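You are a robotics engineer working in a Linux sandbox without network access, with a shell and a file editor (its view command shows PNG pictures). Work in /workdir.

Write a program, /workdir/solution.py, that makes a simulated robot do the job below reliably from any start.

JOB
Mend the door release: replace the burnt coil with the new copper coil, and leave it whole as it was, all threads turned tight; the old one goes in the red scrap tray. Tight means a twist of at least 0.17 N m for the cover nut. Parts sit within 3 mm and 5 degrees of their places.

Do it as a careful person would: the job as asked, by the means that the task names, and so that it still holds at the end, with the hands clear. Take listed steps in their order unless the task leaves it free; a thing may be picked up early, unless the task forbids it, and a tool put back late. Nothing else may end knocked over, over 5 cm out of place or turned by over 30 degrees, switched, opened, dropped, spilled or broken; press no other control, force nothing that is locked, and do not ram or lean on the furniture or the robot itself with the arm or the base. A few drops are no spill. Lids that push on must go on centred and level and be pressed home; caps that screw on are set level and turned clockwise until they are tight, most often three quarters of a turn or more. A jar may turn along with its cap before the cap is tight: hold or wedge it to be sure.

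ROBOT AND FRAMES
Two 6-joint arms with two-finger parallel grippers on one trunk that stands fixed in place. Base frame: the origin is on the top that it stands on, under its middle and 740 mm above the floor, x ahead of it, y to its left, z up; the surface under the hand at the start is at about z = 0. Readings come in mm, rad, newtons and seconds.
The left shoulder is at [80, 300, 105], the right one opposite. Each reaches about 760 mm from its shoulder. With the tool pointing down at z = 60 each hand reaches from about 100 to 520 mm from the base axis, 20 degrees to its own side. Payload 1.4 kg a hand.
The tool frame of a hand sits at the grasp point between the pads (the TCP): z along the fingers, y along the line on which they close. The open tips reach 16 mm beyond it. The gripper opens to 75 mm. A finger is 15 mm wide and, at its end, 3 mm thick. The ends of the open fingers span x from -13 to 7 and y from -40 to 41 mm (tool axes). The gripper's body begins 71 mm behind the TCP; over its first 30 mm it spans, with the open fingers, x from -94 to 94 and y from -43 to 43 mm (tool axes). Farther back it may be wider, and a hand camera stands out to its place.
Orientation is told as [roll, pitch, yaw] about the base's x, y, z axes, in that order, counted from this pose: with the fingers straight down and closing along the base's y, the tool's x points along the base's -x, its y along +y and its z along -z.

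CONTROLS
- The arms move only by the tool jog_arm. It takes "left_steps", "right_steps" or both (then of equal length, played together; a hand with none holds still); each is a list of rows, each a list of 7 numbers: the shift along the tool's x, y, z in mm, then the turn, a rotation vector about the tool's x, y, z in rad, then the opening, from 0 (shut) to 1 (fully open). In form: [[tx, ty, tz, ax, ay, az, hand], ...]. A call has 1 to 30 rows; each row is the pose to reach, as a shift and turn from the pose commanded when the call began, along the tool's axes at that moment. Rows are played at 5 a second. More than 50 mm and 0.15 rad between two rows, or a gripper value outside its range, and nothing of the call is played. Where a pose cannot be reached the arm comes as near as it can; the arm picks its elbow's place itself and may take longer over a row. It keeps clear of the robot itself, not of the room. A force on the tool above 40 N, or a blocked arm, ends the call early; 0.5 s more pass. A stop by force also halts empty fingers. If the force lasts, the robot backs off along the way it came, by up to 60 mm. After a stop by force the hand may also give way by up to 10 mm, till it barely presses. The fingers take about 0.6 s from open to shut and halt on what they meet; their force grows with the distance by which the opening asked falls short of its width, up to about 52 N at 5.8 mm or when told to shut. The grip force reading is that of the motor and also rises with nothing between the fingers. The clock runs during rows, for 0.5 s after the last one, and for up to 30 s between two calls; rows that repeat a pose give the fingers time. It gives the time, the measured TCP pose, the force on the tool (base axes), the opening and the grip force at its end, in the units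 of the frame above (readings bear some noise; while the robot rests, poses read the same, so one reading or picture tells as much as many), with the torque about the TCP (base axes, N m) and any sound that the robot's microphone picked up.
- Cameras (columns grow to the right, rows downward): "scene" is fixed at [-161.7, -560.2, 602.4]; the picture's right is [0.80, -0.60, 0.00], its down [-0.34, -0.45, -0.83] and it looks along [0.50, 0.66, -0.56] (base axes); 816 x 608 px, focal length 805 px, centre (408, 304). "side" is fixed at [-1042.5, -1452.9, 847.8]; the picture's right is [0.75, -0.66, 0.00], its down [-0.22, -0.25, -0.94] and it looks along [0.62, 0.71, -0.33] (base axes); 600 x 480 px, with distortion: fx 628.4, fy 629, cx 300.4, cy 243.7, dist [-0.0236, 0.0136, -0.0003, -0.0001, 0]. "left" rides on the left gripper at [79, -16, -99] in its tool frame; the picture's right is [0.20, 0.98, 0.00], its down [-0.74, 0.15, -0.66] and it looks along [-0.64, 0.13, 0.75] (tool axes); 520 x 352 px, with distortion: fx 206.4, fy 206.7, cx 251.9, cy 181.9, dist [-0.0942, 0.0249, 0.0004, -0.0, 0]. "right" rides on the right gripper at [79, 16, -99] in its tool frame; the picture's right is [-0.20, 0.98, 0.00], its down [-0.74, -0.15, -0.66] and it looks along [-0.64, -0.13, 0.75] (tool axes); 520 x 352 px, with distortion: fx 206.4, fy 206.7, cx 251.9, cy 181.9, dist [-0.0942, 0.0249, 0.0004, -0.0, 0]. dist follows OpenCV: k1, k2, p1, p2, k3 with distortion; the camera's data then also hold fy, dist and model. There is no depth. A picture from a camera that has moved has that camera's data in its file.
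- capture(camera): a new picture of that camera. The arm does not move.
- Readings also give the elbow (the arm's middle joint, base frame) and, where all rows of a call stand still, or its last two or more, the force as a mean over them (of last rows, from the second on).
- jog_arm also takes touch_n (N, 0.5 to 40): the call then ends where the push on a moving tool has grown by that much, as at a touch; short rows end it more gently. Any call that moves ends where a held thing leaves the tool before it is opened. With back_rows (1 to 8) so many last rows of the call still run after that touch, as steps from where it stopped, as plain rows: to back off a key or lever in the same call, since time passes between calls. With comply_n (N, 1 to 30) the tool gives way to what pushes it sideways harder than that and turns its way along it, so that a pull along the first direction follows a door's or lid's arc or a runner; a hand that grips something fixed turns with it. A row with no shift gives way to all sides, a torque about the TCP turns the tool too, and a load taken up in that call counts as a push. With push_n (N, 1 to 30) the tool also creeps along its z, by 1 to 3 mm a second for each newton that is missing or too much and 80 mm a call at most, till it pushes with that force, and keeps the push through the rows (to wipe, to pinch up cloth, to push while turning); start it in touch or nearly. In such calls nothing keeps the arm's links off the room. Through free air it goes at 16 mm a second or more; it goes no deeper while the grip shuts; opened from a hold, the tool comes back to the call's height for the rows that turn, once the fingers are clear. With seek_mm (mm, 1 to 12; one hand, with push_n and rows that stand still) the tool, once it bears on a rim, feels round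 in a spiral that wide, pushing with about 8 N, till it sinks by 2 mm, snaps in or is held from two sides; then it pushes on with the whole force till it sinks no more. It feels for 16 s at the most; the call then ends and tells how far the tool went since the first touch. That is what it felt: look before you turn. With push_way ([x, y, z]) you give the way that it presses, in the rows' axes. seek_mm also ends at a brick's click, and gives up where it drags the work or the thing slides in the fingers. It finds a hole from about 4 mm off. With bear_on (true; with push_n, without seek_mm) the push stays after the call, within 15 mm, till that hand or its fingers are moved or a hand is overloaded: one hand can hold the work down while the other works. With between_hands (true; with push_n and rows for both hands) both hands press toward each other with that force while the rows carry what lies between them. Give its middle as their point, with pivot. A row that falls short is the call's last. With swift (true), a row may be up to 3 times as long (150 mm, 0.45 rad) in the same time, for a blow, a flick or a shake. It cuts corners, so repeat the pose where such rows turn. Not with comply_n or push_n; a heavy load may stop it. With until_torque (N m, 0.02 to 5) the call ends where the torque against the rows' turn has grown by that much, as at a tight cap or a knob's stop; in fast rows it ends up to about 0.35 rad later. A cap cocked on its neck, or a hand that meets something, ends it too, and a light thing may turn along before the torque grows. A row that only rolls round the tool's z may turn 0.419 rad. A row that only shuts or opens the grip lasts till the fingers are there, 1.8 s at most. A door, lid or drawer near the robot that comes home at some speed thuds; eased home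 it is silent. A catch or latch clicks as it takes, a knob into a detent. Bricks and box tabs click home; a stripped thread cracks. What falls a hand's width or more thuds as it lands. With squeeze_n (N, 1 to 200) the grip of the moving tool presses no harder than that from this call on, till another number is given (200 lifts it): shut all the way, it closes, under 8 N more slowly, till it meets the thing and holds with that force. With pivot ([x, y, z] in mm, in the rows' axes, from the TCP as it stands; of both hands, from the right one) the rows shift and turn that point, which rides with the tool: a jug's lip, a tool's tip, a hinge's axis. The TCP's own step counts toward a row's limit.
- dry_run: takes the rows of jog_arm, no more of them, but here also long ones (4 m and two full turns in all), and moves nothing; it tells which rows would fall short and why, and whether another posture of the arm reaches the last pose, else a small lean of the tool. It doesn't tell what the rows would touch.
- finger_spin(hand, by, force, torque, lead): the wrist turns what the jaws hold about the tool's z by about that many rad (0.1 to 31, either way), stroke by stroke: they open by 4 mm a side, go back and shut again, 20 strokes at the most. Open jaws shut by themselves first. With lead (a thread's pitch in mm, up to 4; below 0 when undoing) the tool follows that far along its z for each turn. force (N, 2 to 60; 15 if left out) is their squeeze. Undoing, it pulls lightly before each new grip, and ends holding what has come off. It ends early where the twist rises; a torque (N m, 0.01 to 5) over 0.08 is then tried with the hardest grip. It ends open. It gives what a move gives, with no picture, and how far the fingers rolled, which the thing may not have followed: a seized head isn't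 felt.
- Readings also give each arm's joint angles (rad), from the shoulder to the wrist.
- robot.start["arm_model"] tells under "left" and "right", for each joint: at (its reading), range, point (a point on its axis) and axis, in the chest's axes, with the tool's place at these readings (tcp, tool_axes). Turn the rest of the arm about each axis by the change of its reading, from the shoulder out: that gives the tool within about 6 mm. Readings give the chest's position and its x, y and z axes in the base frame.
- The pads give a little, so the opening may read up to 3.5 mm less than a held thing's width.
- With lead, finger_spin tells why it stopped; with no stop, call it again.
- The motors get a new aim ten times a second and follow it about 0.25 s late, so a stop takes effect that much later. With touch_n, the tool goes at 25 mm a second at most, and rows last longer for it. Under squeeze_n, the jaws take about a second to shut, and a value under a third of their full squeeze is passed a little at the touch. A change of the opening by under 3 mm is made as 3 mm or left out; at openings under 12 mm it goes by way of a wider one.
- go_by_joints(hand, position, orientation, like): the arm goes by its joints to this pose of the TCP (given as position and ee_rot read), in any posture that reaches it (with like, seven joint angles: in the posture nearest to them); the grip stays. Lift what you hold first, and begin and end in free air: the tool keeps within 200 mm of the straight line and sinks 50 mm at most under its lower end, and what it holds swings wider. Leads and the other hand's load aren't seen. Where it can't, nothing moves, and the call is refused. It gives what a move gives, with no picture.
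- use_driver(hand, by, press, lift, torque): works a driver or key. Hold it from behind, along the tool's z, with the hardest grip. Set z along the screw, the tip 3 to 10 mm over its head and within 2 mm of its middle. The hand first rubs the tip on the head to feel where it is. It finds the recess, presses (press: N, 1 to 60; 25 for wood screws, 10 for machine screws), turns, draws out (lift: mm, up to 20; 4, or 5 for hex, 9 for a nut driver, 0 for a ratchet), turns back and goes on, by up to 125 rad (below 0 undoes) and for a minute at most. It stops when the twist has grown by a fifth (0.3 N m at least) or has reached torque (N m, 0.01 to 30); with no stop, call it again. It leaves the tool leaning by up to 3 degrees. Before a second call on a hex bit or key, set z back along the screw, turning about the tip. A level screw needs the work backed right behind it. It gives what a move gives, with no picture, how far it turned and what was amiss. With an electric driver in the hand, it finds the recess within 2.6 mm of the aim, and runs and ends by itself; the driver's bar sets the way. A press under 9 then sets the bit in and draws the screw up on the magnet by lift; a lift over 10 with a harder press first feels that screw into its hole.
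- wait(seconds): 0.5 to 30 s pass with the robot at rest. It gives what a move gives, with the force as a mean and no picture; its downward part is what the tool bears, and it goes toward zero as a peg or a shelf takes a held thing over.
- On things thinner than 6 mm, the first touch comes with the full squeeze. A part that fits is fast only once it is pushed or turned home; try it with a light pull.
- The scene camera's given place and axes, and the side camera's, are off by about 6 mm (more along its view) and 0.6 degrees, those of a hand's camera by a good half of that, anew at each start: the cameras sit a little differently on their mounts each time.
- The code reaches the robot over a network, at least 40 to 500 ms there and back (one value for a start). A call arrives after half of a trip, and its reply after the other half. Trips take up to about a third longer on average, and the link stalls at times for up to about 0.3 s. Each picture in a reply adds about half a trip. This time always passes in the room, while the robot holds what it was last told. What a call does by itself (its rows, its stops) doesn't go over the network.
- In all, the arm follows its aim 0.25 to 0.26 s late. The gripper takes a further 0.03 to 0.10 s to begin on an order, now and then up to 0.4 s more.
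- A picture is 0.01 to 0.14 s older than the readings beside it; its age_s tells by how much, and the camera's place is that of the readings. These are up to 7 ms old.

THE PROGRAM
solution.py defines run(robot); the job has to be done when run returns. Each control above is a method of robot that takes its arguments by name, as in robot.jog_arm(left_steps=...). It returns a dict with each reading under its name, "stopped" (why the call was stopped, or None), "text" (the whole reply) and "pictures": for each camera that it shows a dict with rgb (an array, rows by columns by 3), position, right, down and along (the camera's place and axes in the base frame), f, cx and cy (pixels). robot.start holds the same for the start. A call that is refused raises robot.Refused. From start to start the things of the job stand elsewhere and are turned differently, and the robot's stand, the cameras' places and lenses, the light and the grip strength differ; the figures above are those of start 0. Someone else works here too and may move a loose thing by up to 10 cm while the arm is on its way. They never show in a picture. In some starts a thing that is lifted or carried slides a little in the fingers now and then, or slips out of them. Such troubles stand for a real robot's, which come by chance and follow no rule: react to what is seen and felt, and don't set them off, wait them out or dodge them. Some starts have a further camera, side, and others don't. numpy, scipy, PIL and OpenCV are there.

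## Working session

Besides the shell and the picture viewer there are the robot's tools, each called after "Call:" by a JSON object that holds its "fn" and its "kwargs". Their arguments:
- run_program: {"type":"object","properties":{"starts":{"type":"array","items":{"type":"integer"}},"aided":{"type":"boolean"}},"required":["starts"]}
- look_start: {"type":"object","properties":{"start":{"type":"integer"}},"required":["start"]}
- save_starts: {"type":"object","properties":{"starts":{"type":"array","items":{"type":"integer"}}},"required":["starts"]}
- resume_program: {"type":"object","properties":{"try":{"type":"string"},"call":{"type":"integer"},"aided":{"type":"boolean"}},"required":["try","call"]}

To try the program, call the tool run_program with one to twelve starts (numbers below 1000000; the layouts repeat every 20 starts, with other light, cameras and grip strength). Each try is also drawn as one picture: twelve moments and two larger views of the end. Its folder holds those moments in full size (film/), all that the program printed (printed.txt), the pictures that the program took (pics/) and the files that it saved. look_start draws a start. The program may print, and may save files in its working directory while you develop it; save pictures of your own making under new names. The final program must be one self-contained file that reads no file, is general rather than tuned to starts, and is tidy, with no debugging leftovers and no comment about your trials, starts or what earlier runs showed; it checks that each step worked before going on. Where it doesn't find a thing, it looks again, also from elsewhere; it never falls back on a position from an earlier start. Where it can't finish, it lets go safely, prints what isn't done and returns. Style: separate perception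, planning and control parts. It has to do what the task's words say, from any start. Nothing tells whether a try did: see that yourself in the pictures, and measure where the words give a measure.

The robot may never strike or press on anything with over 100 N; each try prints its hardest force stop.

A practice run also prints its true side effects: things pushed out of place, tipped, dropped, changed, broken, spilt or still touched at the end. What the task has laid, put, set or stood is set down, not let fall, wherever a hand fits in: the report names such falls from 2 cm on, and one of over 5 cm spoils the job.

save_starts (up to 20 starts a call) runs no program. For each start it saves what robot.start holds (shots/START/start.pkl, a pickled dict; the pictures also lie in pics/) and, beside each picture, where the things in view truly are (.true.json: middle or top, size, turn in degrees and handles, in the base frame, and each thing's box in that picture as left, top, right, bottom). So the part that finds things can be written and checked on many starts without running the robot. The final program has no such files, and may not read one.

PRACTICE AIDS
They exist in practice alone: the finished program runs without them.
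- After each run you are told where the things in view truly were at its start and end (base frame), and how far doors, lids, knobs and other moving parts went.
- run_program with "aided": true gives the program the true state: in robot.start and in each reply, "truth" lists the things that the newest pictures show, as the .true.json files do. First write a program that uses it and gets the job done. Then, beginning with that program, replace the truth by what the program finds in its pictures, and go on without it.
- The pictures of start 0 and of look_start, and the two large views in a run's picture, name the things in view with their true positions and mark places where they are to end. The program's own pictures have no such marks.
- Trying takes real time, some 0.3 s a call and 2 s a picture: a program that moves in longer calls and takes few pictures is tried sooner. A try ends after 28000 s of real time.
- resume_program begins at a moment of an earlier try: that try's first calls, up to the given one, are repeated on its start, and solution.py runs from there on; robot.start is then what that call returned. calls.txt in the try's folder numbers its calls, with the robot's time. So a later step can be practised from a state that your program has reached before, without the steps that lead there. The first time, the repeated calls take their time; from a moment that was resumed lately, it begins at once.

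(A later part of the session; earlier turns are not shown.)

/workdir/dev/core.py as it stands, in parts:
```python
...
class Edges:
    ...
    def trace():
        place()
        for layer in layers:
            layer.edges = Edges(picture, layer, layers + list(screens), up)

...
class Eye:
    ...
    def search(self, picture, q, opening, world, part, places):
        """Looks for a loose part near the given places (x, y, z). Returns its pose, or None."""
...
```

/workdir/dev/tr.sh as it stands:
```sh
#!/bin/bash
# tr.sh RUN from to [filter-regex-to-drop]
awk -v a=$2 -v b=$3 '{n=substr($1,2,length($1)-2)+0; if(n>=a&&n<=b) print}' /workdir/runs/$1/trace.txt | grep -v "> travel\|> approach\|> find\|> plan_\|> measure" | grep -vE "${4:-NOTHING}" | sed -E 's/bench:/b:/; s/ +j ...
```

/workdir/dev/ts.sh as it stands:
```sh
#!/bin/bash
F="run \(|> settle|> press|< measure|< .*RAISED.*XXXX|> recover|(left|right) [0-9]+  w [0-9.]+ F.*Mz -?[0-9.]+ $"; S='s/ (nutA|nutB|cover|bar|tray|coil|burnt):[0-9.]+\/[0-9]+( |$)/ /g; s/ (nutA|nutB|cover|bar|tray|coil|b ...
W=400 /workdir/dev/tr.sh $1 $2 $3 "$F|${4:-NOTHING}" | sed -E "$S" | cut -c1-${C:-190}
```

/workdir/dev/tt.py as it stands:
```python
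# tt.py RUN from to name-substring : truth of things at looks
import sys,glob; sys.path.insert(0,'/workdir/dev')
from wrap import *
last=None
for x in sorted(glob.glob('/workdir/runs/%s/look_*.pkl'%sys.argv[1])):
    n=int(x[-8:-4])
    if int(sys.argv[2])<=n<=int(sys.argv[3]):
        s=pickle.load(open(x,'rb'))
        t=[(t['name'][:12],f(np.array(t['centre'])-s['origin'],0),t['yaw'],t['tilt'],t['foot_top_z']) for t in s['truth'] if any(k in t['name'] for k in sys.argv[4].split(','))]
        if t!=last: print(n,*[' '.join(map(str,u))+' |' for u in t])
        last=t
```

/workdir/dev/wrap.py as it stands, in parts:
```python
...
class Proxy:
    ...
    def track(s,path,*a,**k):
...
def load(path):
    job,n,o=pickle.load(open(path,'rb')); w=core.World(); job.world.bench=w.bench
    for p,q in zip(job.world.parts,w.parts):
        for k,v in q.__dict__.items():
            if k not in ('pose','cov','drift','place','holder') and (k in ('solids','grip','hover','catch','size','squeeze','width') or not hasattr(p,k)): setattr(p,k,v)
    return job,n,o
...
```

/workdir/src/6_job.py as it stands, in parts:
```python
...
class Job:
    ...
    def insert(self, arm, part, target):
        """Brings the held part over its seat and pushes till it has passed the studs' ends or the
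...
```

```bash
cd /workdir; cat > /tmp/t.py <<'E'
import sys,glob; sys.path.insert(0,'/workdir/dev')
from wrap import *
np.set_printoptions(precision=2)
def recs(r):
    fh=open('/workdir/runs/%s/track.pkl'%r,'rb')
    while True:
        try: yield pickle.load(fh)
        except EOFError: return
for n,side,P,q,cmd,held,jaws in recs('024_start32'):
    if side=='left' and (cmd[3]>1.36 or P[:,3].max()>1.45) and n<312: print(n,q,'cmd4 %.3f lag %.0f'%(cmd[3],1e3*(cmd[3]-q[3])),'max %.2f'%P[:,3].max())
for r in sorted(glob.glob('/workdir/runs/024*')):
    r=os.path.basename(r); print(r,[ '%s %.3f'%(s,max(q[3] for n,side,P,q,*_ in recs(r) if side==s)) for s in ('left','right')])
E
python /tmp/t.py; grep -h "offset" runs/024_start*/trace.txt | sed -E 's/bench.*lead/lead/' | cut -c1-130
```

```text
2 [0.82 0.35 1.25 1.45 1.57 0.83] cmd4 1.525 lag 79 max 1.51
4 [ 1.27  0.76  0.74  1.42  1.55 -0.87] cmd4 1.537 lag 120 max 1.51
6 [1.14 0.75 0.78 1.41 1.55 0.84] cmd4 1.542 lag 131 max 1.51
8 [-0.12 -0.06  1.76  1.34  1.55 -0.12] cmd4 1.362 lag 24 max 1.41
238 [ 1.24  0.79  0.72  1.41  1.56 -0.32] cmd4 1.537 lag 127 max 1.51
255 [ 1.24  0.76  0.91  1.34  1.55 -0.33] cmd4 1.360 lag 22 max 1.32
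264 [ 1.24  0.83  0.69  1.4   1.55 -0.33] cmd4 1.534 lag 135 max 1.50
266 [ 1.24  0.82  0.77  1.4   1.54 -0.33] cmd4 1.430 lag 30 max 1.51
268 [ 1.24  0.82  0.75  1.41  1.55 -0.33] cmd4 1.444 lag 33 max 1.51
270 [ 1.24  0.81  0.78  1.41  1.55 -0.33] cmd4 1.446 lag 34 max 1.51
272 [ 1.24  0.81  0.77  1.41  1.55 -0.32] cmd4 1.440 lag 26 max 1.51
274 [ 1.24  0.81  0.78  1.41  1.55 -0.32] cmd4 1.437 lag 24 max 1.51
276 [ 1.24  0.81  0.77  1.41  1.55 -0.33] cmd4 1.432 lag 17 max 1.51
278 [ 1.24  0.79  0.8   1.41  1.54 -0.33] cmd4 1.426 lag 15 max 1.51
282 [ 1.24  0.8   0.79  1.41  1.55 -0.33] cmd4 1.417 lag 8 max 1.50
284 [ 1.24  0.8   0.78  1.41  1.54 -0.33] cmd4 1.416 lag 5 max 1.50
286 [ 1.24  0.8   0.79  1.41  1.54 -0.33] cmd4 1.420 lag 10 max 1.51
288 [ 1.23  0.79  0.8   1.41  1.54 -0.33] cmd4 1.419 lag 10 max 1.50
290 [ 1.24  0.79  0.8   1.41  1.54 -0.33] cmd4 1.417 lag 8 max 1.50
297 [ 1.24  0.76  0.86  1.38  1.53 -0.33] cmd4 1.403 lag 22 max 1.37
299 [ 1.06  0.98  0.49  1.27  1.54 -0.51] cmd4 1.539 lag 266 max 1.51
304 [ 1.06  0.99  0.46  1.27  1.56 -0.51] cmd4 1.312 lag 46 max 1.47
305 [ 1.06  1.    0.46  1.29  1.55 -0.51] cmd4 1.542 lag 250 max 1.51
024_start21 ['left 1.510', 'right 1.514']
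024_start22 ['left 1.508', 'right 1.517']
024_start23 ['left 1.515', 'right 1.510']
024_start25 ['left 1.513', 'right 1.515']
024_start27 ['left 1.507', 'right 1.512']
024_start28 ['left 1.510', 'right 1.521']
024_start29 ['left 1.514', 'right 1.510']
024_start30 ['left 1.511', 'right 1.523']
024_start32 ['left 1.446', 'right 1.506']
024_start33 ['left 1.517', 'right 1.514']
024_start36 ['left 1.521', 'right 1.516']
024_start38 ['left 1.511', 'right 1.524']
[499] left offset (-12 7 1 -50 45 -45) lead (5 21 15 21 14 7) (-3 -25 -26 -22 -19 -25)
[499] right offset (12 1 8 -70 62 44) lead (7 17 14 16 18 14) (-6 -27 -18 -18 -19 -14)
[540] left offset (2 3 22 43 20 18) lead (12 25 15 24 11 1) (-3 -20 -35 -15 -11 -25)
[540] right offset (7 6 -4 -33 21 31) lead (7 21 16 21 17 17) (-7 -28 -22 -20 -19 -17)
[532] left offset (8 6 -4 36 46 20) lead (6 17 16 17 15 2) (-1 -30 -29 -19 -16 -24)
[532] right offset (-7 -0 17 -9 -17 -41) lead (7 19 15 21 15 14) (-4 -26 -23 -23 -18 -15)
[562] left offset (1 13 -3 30 52 -60) lead (8 29 5 27 13 0) (-7 -25 -36 -15 -14 -25)
[562] right offset (0 -0 15 -71 9 1) lead (7 21 20 14 17 14) (-5 -28 -18 -22 -17 -15)
[504] left offset (-1 4 7 46 30 6) lead (5 24 13 27 16 13) (-5 -30 -30 -22 -13 -18)
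[504] right offset (10 1 -5 -46 90 47) lead (8 19 12 25 15 22) (-9 -26 -22 -19 -17 -18)
[522] left offset (-4 9 1 -6 -14 0) lead (11 24 16 23 14 2) (-1 -18 -35 -19 -17 -25)
[522] right offset (9 2 4 -56 -11 23) lead (5 21 14 21 17 16) (-6 -26 -20 -16 -20 -16)
[325] left offset (-3 1 1 -31 28 35) lead (7 21 16 18 18 17) (-6 -25 -18 -23 -18 -17)
[325] right offset (-6 -0 19 -4 26 85) lead (6 22 13 15 13 12) (-6 -23 -21 -16 -18 -13)
[569] left offset (-8 7 11 41 -55 -4) lead (9 20 12 19 12 0) (-8 -17 -25 -18 -15 -26)
[569] right offset (6 -11 19 -67 15 -67) lead (7 22 15 22 17 16) (-6 -27 -31 -7 -20 -17)
[591] left offset (-4 19 4 112 16 -17) lead (7 41 18 36 18 17) (-3 -27 -40 -21 -12 -14)
[591] right offset (3 4 15 -3 -6 -56) lead (8 15 15 21 13 27) (-9 -16 -16 -18 -20 -2)
[568] left offset (6 -4 13 -6 31 34) lead (6 23 18 20 16 16) (-5 -26 -40 -3 -18 -15)
[568] right offset (-0 9 -8 -59 29 -87) lead (7 19 16 20 19 24) (-7 -23 -23 -15 -17 -3)
[651] left offset (-4 -2 -1 1 12 74) lead (6 19 21 15 16 24) (-6 -23 -7 -19 -16 -13)
[651] right offset (1 10 6 8 19 -18) lead (2 20 13 22 16 15) (-5 -32 -17 -20 -20 -10)
[511] left offset (3 5 6 -31 17 -2) lead (9 21 16 23 16 1) (-4 -17 -29 -21 -17 -21)
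[511] right offset (-4 2 21 5 73 -29) lead (7 20 16 16 16 15) (-7 -27 -22 -17 -18 -15)
```

```bash
cd /workdir; cat > /tmp/t.py <<'E'
import sys,glob,re; sys.path.insert(0,'/workdir/dev')
from wrap import *
np.set_printoptions(precision=2)
def recs(r):
    fh=open('/workdir/runs/%s/track.pkl'%r,'rb')
    while True:
        try: yield pickle.load(fh)
        except EOFError: return
A={'left':[],'right':[]}
for r in sorted(glob.glob('/workdir/runs/024*')):
    txt=open(r+'/trace.txt').read(); r=os.path.basename(r)
    off={s:np.array(re.search(s+r' offset \(([^)]*)\)',txt).group(1).split(),float)/1e3 for s in A}
    for n,side,P,q,cmd,held,jaws in recs(r): A[side].append(np.r_[q+off[side],cmd[3]-q[3],int(r[-2:])])
for s in A:
    a=np.array(A[s]); print(s)
    for lo in np.arange(-1.2,1.2,.15):
        m=(a[:,5]>lo)&(a[:,5]<lo+.15)
        if m.any(): b=a[m][np.argsort(-a[m,3])[:1]][0]; print('  q6 %.2f n=%d'%(lo,m.sum()),b)
a=np.array(A['left']+A['right']); print(a[a[:,2]<.6])
E
python /tmp/t.py
```

```text
left
  q6 -1.20 n=20 [ 0.44 -0.23  2.21  1.16  1.57 -1.16  0.01 30.  ]
  q6 -1.05 n=35 [ 0.87  0.62  1.02  1.51  1.56 -0.92 -0.02 25.  ]
  q6 -0.90 n=54 [ 1.08  0.67  0.92  1.54  1.57 -0.8  -0.01 27.  ]
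  q6 -0.75 n=158 [ 0.89  0.65  0.96  1.52  1.58 -0.75  0.   36.  ]
  q6 -0.60 n=140 [ 1.06  0.73  0.91  1.53  1.58 -0.51 -0.02 27.  ]
  q6 -0.45 n=37 [ 1.24  0.83  0.77  1.53  1.56 -0.34  0.02 32.  ]
  q6 -0.30 n=38 [-0.28 -0.1   1.89  1.36  1.57 -0.27  0.02 28.  ]
  q6 -0.15 n=30 [-0.12 -0.04  1.77  1.45  1.57 -0.13  0.02 32.  ]
  q6 -0.00 n=11 [ 0.73  0.57  1.27  1.31  1.57  0.09  0.02 25.  ]
  q6 0.15 n=11 [ 0.19  0.5   1.17  1.48  1.58  0.18  0.03 36.  ]
  q6 0.30 n=1 [ 0.41  0.08  1.71  1.35  1.56  0.39  0.01 30.  ]
  q6 0.45 n=39 [ 0.48  0.63  0.95  1.55  1.57  0.47  0.01 30.  ]
  q6 0.60 n=54 [ 0.78  0.75  0.97  1.43  1.57  0.71  0.03 25.  ]
  q6 0.75 n=33 [ 0.82  0.37  1.26  1.56  1.58  0.81  0.08 32.  ]
  q6 0.90 n=7 [ 0.82  0.36  1.24  1.5   1.57  0.9   0.02 36.  ]
  q6 1.05 n=17 [ 0.85  0.49  1.39  1.28  1.57  1.05  0.   27.  ]
right
  q6 -1.20 n=7 [ 0.46  0.67  1.12  1.36  1.56 -1.1   0.02 33.  ]
  q6 -1.05 n=7 [ 0.88  0.57  1.27  1.31  1.56 -0.93  0.   36.  ]
  q6 -0.90 n=98 [ 1.07  0.72  0.87  1.53  1.56 -0.83 -0.   38.  ]
  q6 -0.75 n=85 [ 0.87  0.73  0.87  1.52  1.57 -0.7  -0.02 36.  ]
  q6 -0.60 n=56 [ 1.04  0.77  0.83  1.5   1.57 -0.5   0.02 38.  ]
  q6 -0.45 n=13 [ 1.17  0.74  1.12  1.29  1.57 -0.39 -0.02 27.  ]
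  q6 -0.30 n=14 [-0.12 -0.06  1.8   1.43  1.65 -0.15  0.01 38.  ]
  q6 -0.15 n=43 [-0.12 -0.07  1.78  1.43  1.57 -0.12  0.02 23.  ]
  q6 -0.00 n=18 [ 0.1   0.48  1.21  1.47  1.57  0.11  0.02 29.  ]
  q6 0.15 n=11 [ 0.22  0.59  1.06  1.44  1.57  0.22  0.01 25.  ]
  q6 0.30 n=5 [ 0.35  0.41  1.55  1.2   1.56  0.34  0.02 30.  ]
  q6 0.45 n=4 [ 0.62  0.41  1.28  1.44  1.57  0.6   0.02 32.  ]
  q6 0.60 n=8 [ 0.67  0.57  1.07  1.51  1.55  0.69  0.01 29.  ]
  q6 0.75 n=20 [ 0.82  0.36  1.26  1.51  1.63  0.8   0.02 38.  ]
  q6 0.90 n=3 [ 0.82  0.36  1.26  1.5   1.59  0.92  0.01 29.  ]
[[ 0.87  0.96  0.59  1.51  1.58 -0.69  0.06 27.  ]
 [ 1.05  1.    0.49  1.39  1.56 -0.53  0.27 32.  ]
 [ 1.05  1.03  0.48  1.4   1.57 -0.53 -0.02 32.  ]
 [ 1.05  1.01  0.46  1.38  1.57 -0.53  0.05 32.  ]
 [ 1.05  1.02  0.46  1.4   1.57 -0.53  0.25 32.  ]
 [ 1.05  1.01  0.47  1.38  1.57 -0.53  0.02 32.  ]
 [ 1.04  0.87  0.58  1.51  1.59 -0.8   0.01 33.  ]
 [ 0.88  0.97  0.36  1.38  1.57  0.84  0.02 33.  ]
 [ 0.88  0.9   0.53  1.46  1.55  0.83 -0.02 30.  ]
 [ 1.02  1.    0.33  1.33  1.56 -0.83  0.01 30.  ]]
```

```bash
cd /workdir; dev/ts.sh 024_start33 268 330 "(left|right) [0-9]+ "| grep -v "plan_\|^--" | tail -32; python dev/tt.py 024_start33 270 303 'retain'; grep "< measure" runs/024_start33/trace.txt | tail -12 | cut -c1-80
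```

```text
[286] > insert  right bar (0.0 0.0 48.0)(0.0 0.0 -90.0)
[288] look (0.1 0.5 104.2)(0.1 -0.2 90.8)  b:0.89/160 nutB:0.82/34err(-0.6 -1.3 0.0) cover:0.40/115err(21.7 72.3 0.0) bar:0.91/72HELD(0.4 0.2 -17.6)(0.5 -0.2 179.6)at(-0.1 1.0 86.6)(0.4 -0.1
[290] look (0.4 -1.5 96.3)(-0.0 -0.3 90.6)  b:0.75/151 nutB:0.82/34err(-0.6 -1.4 0.0) cover:0.40/119err(21.7 72.3 0.0) bar:0.93/72HELD(0.4 0.2 -17.6)(0.6 -0.2 179.5)at(0.2 -1.0 78.6)(0.6 0.0
[292] look (0.4 -0.2 94.0)(0.3 -0.4 90.5)  b:0.76/156 nutB:0.85/34err(-0.6 -1.5 0.0) cover:0.39/119err(21.7 72.3 0.0) bar:0.90/72HELD(0.3 0.2 -17.6)(0.7 -0.2 179.5)at(0.1 0.3 76.4)(0.4 0.2 -
[294] look (0.3 -0.9 84.0)(0.1 -0.2 90.5)  b:0.69/141 nutB:0.70/35err(-0.7 -1.5 0.0) cover:0.37/119err(21.7 72.3 0.0) bar:0.82/72HELD(0.4 0.2 -17.6)(0.8 -0.3 179.5)at(0.1 -0.5 66.5)(0.7 -0.1
[296] look (0.5 -0.8 68.4)(0.5 -0.4 90.4)  b:0.82/144 nutB:0.87/35err(-0.8 -1.5 0.0) cover:0.04/76err(21.7 72.3 0.0) bar:0.82/51HELD(0.5 0.2 -17.5)(0.9 -0.5 179.6)at(0.2 -0.2 50.9)(0.4 -0.1 
[298] look (0.7 -0.7 67.0)(0.6 -0.9 90.2)  b:0.90/145 cover:0.05/76err(21.7 72.3 0.0) bar:0.83/51HELD(0.5 0.2 -17.5)(0.9 -0.6 179.7)at(0.3 0.1 49.6)(0.4 0.3 -90.1)err(-0.7 -1.0 1.6)tilt1 
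[301] look (2.0 0.1 89.6)(0.0 -0.5 90.3)  b:0.77/158 nutB:0.75/35err(-0.7 -1.3 0.0) cover:0.37/119err(21.7 72.3 0.0) 
[301] > check_seated  right bar 
[301] < check_seated RAISED the retainer bar is not down on its seat
[302] > pick  bar right (0.0 0.0 18.5)(0.0 0.0 180.0)
[304] look (1.6 -2.3 89.8)(-0.5 0.2 89.8)  b:0.75/172 nutB:0.77/34err(-0.7 -1.5 0.0) cover:0.35/127err(21.7 72.3 0.0) bar:0.91/102err(-0.5 -1.4 3.0) 
[306] look (0.8 1.1 69.3)(-0.5 0.2 90.2)  b:0.86/145 nutB:0.86/35err(-0.7 -1.3 0.0) cover:0.03/75err(21.7 72.3 0.0) bar:0.81/105err(-0.6 -1.4 3.0) 
[309] look (0.6 2.1 104.3)(-0.3 0.4 90.2)  b:0.87/182 nutB:0.82/34err(-0.7 -1.4 0.0) cover:0.40/115err(21.7 72.3 0.0) bar:0.80/78HELD(-1.1 0.1 -19.1)(0.2 -0.4 179.8)at(0.5 0.9 85.2)(0.5 -0.8
[309] > insert  right bar (0.0 0.0 48.0)(0.0 0.0 -90.0)
[311] look (0.3 2.4 105.8)(0.1 -0.5 90.8)  b:0.86/163 nutB:0.82/34err(-0.6 -1.4 0.0) cover:0.41/113err(21.7 72.3 0.0) bar:0.90/75HELD(-0.9 0.1 -19.2)(0.4 -0.4 179.8)at(0.2 1.6 86.5)(0.4 0.2 
[313] look (-1.0 -0.5 92.6)(0.5 0.1 90.4)  b:0.77/162 nutB:0.80/34err(-0.7 -1.5 0.0) cover:0.38/120err(21.7 72.3 0.0) bar:0.88/75HELD(-1.0 0.1 -19.2)(0.5 -0.4 179.8)at(-1.3 -1.5 73.3)(0.0 -0
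[315] look (0.5 1.1 95.7)(0.2 -0.3 90.2)  b:0.76/151 nutB:0.83/34err(-0.7 -1.5 0.0) cover:0.40/118err(21.7 72.3 0.0) bar:0.89/75HELD(-1.0 0.1 -19.2)(0.6 -0.4 179.8)at(0.3 0.2 76.4)(0.4 -0.0 
[317] look (-0.1 -0.0 86.0)(-0.0 -0.2 90.2)  b:0.77/160 nutB:0.82/35err(-0.8 -1.6 0.0) cover:0.37/119err(21.7 72.3 0.0) bar:0.83/75HELD(-1.0 0.1 -19.1)(0.7 -0.4 179.8)at(-0.2 -0.9 66.8)(0.8 
[319] look (0.1 0.0 69.4)(0.4 -0.4 90.1)  b:0.84/164 nutB:0.89/35err(-0.8 -1.5 0.0) cover:0.01/75err(21.7 72.3 0.0) bar:0.85/60HELD(-1.0 0.1 -19.1)(0.7 -0.6 179.8)at(-0.1 -0.8 50.3)(0.4 -0.1
[321] look (0.4 0.0 68.3)(0.4 -1.0 89.9)  b:0.89/164 cover:0.04/75err(21.7 72.3 0.0) bar:0.90/60HELD(-1.0 0.1 -19.0)(0.8 -0.7 179.8)at(0.2 -0.6 49.2)(0.4 0.3 -90.3)err(-0.9 -0.7 1.2)tilt1 
[324] look (0.4 0.2 86.6)(0.3 -1.0 90.0)  b:0.90/171 cover:0.05/119err(21.7 72.3 0.0) 
[324] > check_seated  right bar 
[324] CHECKPOINT step 11 call 324
[324] STEP 11 fit the cover
[324] > pick  cover right (0.0 0.0 32.0)(0.0 0.0 180.0)
[326] look (93.3 -53.8 76.8)(0.9 -0.2 90.0)  b:0.75/213 cover:0.00/82err(21.7 72.3 0.0) 
[326] > spot  right  cover
[326] < spot 1.00
[326] < pick RAISED the cover is not where it was
[327] > pick  cover right (0.0 0.0 32.0)(0.0 0.0 0.0)
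[330] look (74.4 -123.5 81.1)(-0.1 -0.1 -93.4)  b:0.75/169 coil:0.11/5 tray:0.73/17err(0.0 -1.4 -0.8)
271 coil retaine (1 1 68) -90.0 1 [62.0, 73.0] |
273 coil retaine (0 1 53) -90.0 1 [48.0, 58.0] |
276 coil retaine (0 0 53) -90.0 0 [48.0, 58.0] |
286 coil retaine (0 1 88) -91.0 0 [83.0, 93.0] |
288 coil retaine (0 2 88) -90.0 1 [83.0, 94.0] |
290 coil retaine (1 0 79) -90.0 1 [74.0, 85.0] |
292 coil retaine (1 2 77) -90.0 2 [71.0, 83.0] |
294 coil retaine (1 1 66) -90.0 2 [60.0, 72.0] |
296 coil retaine (1 1 53) -90.0 1 [48.0, 58.0] |
301 coil retaine (1 1 53) -90.0 0 [48.0, 58.0] |
[229] < measure <(116.2 71.7 8.0)(0.0 0.0 -172.2) 0.50>
[252] < measure <(-0.2 -0.1 21.4)(-0.1 0.6 -89.6) 0.92>
[276] < measure <(0.4 -0.6 50.9)(0.8 -0.2 -89.9) 0.93>
[301] < measure <(0.6 -0.5 51.0)(0.8 -0.2 -89.9) 0.92>
[324] < measure <(0.1 -0.7 49.1)(0.8 -0.4 -90.2) 0.94>
[326] < measure <(73.5 -125.4 8.0)(0.0 0.0 86.8) 0.89>
[326] < measure <(73.5 -125.4 8.0)(0.0 0.0 86.7) 0.89>
[326] < measure <(171.0 94.0 0.0)(0.0 0.0 56.2) 0.00>
[326] < measure <(21.3 61.2 8.0)(0.0 0.0 79.0) 0.13>
[366] < measure <(0.3 0.1 20.1)(-0.3 0.1 -89.7) 0.92>
[468] < measure <(0.6 32.3 63.5)(0.1 -0.1 -90.0) 0.82>
[565] < measure <(0.4 -32.6 63.5)(0.0 0.0 -90.0) 0.85>
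```

```bash
cd /workdir; dev/ts.sh 024_start36 318 332 "(left|right) [0-9]+ "| grep -v "plan_\|^--" ; python dev/tt.py 024_start36 318 332 'release cover';  dev/ts.sh 024_start36 354 440 "(left|right) [0-9]+ " | sed -E 's/ cover:[^ ]*( [^ ]*){0,2}\)//' | awk 'NR<12 || (NR>20 && NR<42)' | cut -c1-170
```

```text
[318] look (94.8 -54.4 39.9)(-0.1 0.1 90.4)  b:0.75/154 
[321] look (94.0 -54.9 48.1)(0.2 0.3 90.4)  b:0.80/184 cover:0.84/52HELD(0.8 0.1 -31.9)(-0.1 0.3 180.0)at(93.9 -54.3 16.2)(-0.3 0.0 -89.7)err(1.0 -0.3 -0.8) 
[321] > insert  right cover (0.0 0.0 20.0)(0.0 0.0 -90.0)
[322] < travel RAISED the cover slipped out of the right hand
[322] < insert RAISED the cover slipped out of the right hand
[326] look (14.2 -7.3 134.2)(0.2 0.2 -45.5)  b:0.77/334 tray:0.43/4
[326] > spot  right  cover
[326] < spot 1.00
[326] > pick  cover right (0.0 0.0 32.0)(0.0 0.0 180.0)
[328] look (60.0 -30.2 91.1)(-0.2 0.0 89.6)  b:0.89/164 coil:0.46/4
[330] look (53.3 -32.4 55.2)(-0.1 0.9 90.6)  b:0.79/128 coil:0.37/7
[332] look (58.5 -23.6 38.3)(-0.4 -0.6 90.4)  b:0.75/70 nutB:0.84/45err(-1.3 -0.2 0.0) 
318 release cove (94 -54 29) -90.0 0 [8.0, 50.0] |
321 release cove (93 -54 38) -90.0 0 [17.0, 59.0] |
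326 release cove (57 -26 29) -90.0 0 [8.0, 50.0] |
[354] look (0.7 2.2 97.0)(-0.8 -1.3 90.1)  b:0.93/65 
[354] > check_seated  right cover 
[354] CHECKPOINT step 12 call 354
[354] STEP 12 screw a cover nut on tight
[354] < plan_turning <left -2.75 1.35>
[354] > start_nut  left nutA -2.75
[354] < plan_pick <0.64 left (0.0 0.0 19.5)(0.0 0.0 -30.0)>
[354] > pick  nutA left (0.0 0.0 19.5)(0.0 0.0 -30.0)
[354] > rest  right
[357] look (7.1 101.0 80.3)(-1.1 -0.4 45.7)  b:0.88/113 
[359] look (4.7 98.8 31.3)(-0.9 -0.0 45.0)  b:0.91/72 
[378] look (-0.1 31.4 96.5)(0.2 0.8 -0.2)  b:0.86/189 nutA:0.68/16HELD(-0.7 0.2 -19.9)(-0.2 -0.9 0.0)at(-1.0 31.7 76.7)(0.0 -0.1 -0.2)err(-0.0 -0.3 0.7)tilt1 tray:0.45/9e
[380] look (2.6 29.2 92.7)(-0.8 -0.3 -0.2)  b:0.86/179 nutA:0.79/16HELD(-0.7 0.2 -19.8)(-0.2 -0.9 0.0)at(2.0 29.2 72.9)(-1.0 -1.3 -0.2)err(-0.1 0.3 0.9)tilt1 tray:0.46/13
[382] look (1.4 31.6 94.5)(0.2 0.9 -0.2)  b:0.83/189 nutA:0.77/16HELD(-0.7 0.2 -19.7)(-0.2 -1.0 0.0)at(0.4 31.9 74.8)(0.0 -0.1 -0.2)err(-0.6 -0.1 0.8)tilt1 tray:0.48/6err
[384] look (3.1 30.3 92.7)(-0.4 0.1 -0.2)  b:0.85/184 nutA:0.84/15HELD(-2.0 0.2 -18.6)(-0.2 3.2 -0.0)at(1.1 30.4 74.0)(-0.6 3.3 -0.2)err(-1.5 0.5 2.0) tray:0.45/9err(-0.0
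[386] look (1.7 33.5 95.1)(-0.1 -3.3 -0.0)  b:0.88/179 nutA:0.84/15HELD(-2.2 0.2 -18.4)(-0.1 3.7 -0.0)at(0.6 33.6 76.6)(-0.3 0.4 -0.0)err(-1.3 -0.4 2.6)tilt3 tray:0.48/6e
[388] look (2.4 31.5 95.0)(0.3 -3.8 -0.1)  b:0.87/181 nutA:0.79/15HELD(-2.4 0.1 -18.2)(-0.1 4.2 -0.0)at(1.2 31.7 76.7)(0.2 0.4 -0.1)err(-1.7 -0.3 2.7)tilt4 tray:0.48/6err
[390] look (5.0 29.6 93.2)(-0.8 -4.4 -0.4)  b:0.88/178 nutA:0.84/15HELD(-2.5 0.1 -18.1)(-0.1 4.5 -0.0)at(4.0 29.5 75.0)(-0.9 0.1 -0.4)err(-1.0 -0.4 2.0)tilt5 tray:0.46/13
[390] < insert RAISED the cover nut has slid in the fingers
[390] < start_nut RAISED the cover nut has slid in the fingers
[391] < plan_turning <left -2.75 1.35>
[391] > start_nut  left nutA -2.75
[391] > park  nutA 
[391] < plan_parking (72.0 31.1 8.0)(0.0 0.0 -0.7)
[393] look (72.0 30.3 66.6)(0.3 -3.7 -1.3)  b:0.96/68 nutA:0.80/17HELD(-2.5 0.1 -18.1)(-0.1 4.4 -0.0)at(70.7 30.5 48.3)(0.3 0.6 -1.3)err(-1.3 -0.5 2.3)tilt4 
[393] > put_down  left nutA (72.0 31.1 8.0)(0.0 0.0 -0.7)
[396] look (81.3 25.1 29.1)(-0.8 -6.0 -1.1)  b:0.31/1 nutA:0.85/17HELD(-2.6 0.0 -18.0)(-0.0 4.5 -0.0)at(80.6 24.9 10.9)(-0.9 -1.4 -1.2)err(-1.6 0.0 1.9)tilt6 
[399] look (82.7 24.1 52.5)(-1.0 -6.2 -1.3)  b:0.95/61 
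[399] < plan_pick <0.17 left (0.0 0.0 19.5)(0.0 0.0 0.0)>
[399] > pick  nutA left (0.0 0.0 19.5)(0.0 0.0 0.0)
[401] look (84.9 20.7 58.3)(-0.4 -1.0 -2.3)  b:0.95/75 
[403] look (85.9 21.0 32.1)(-0.4 -0.5 -1.7)  b:0.79/12 
```

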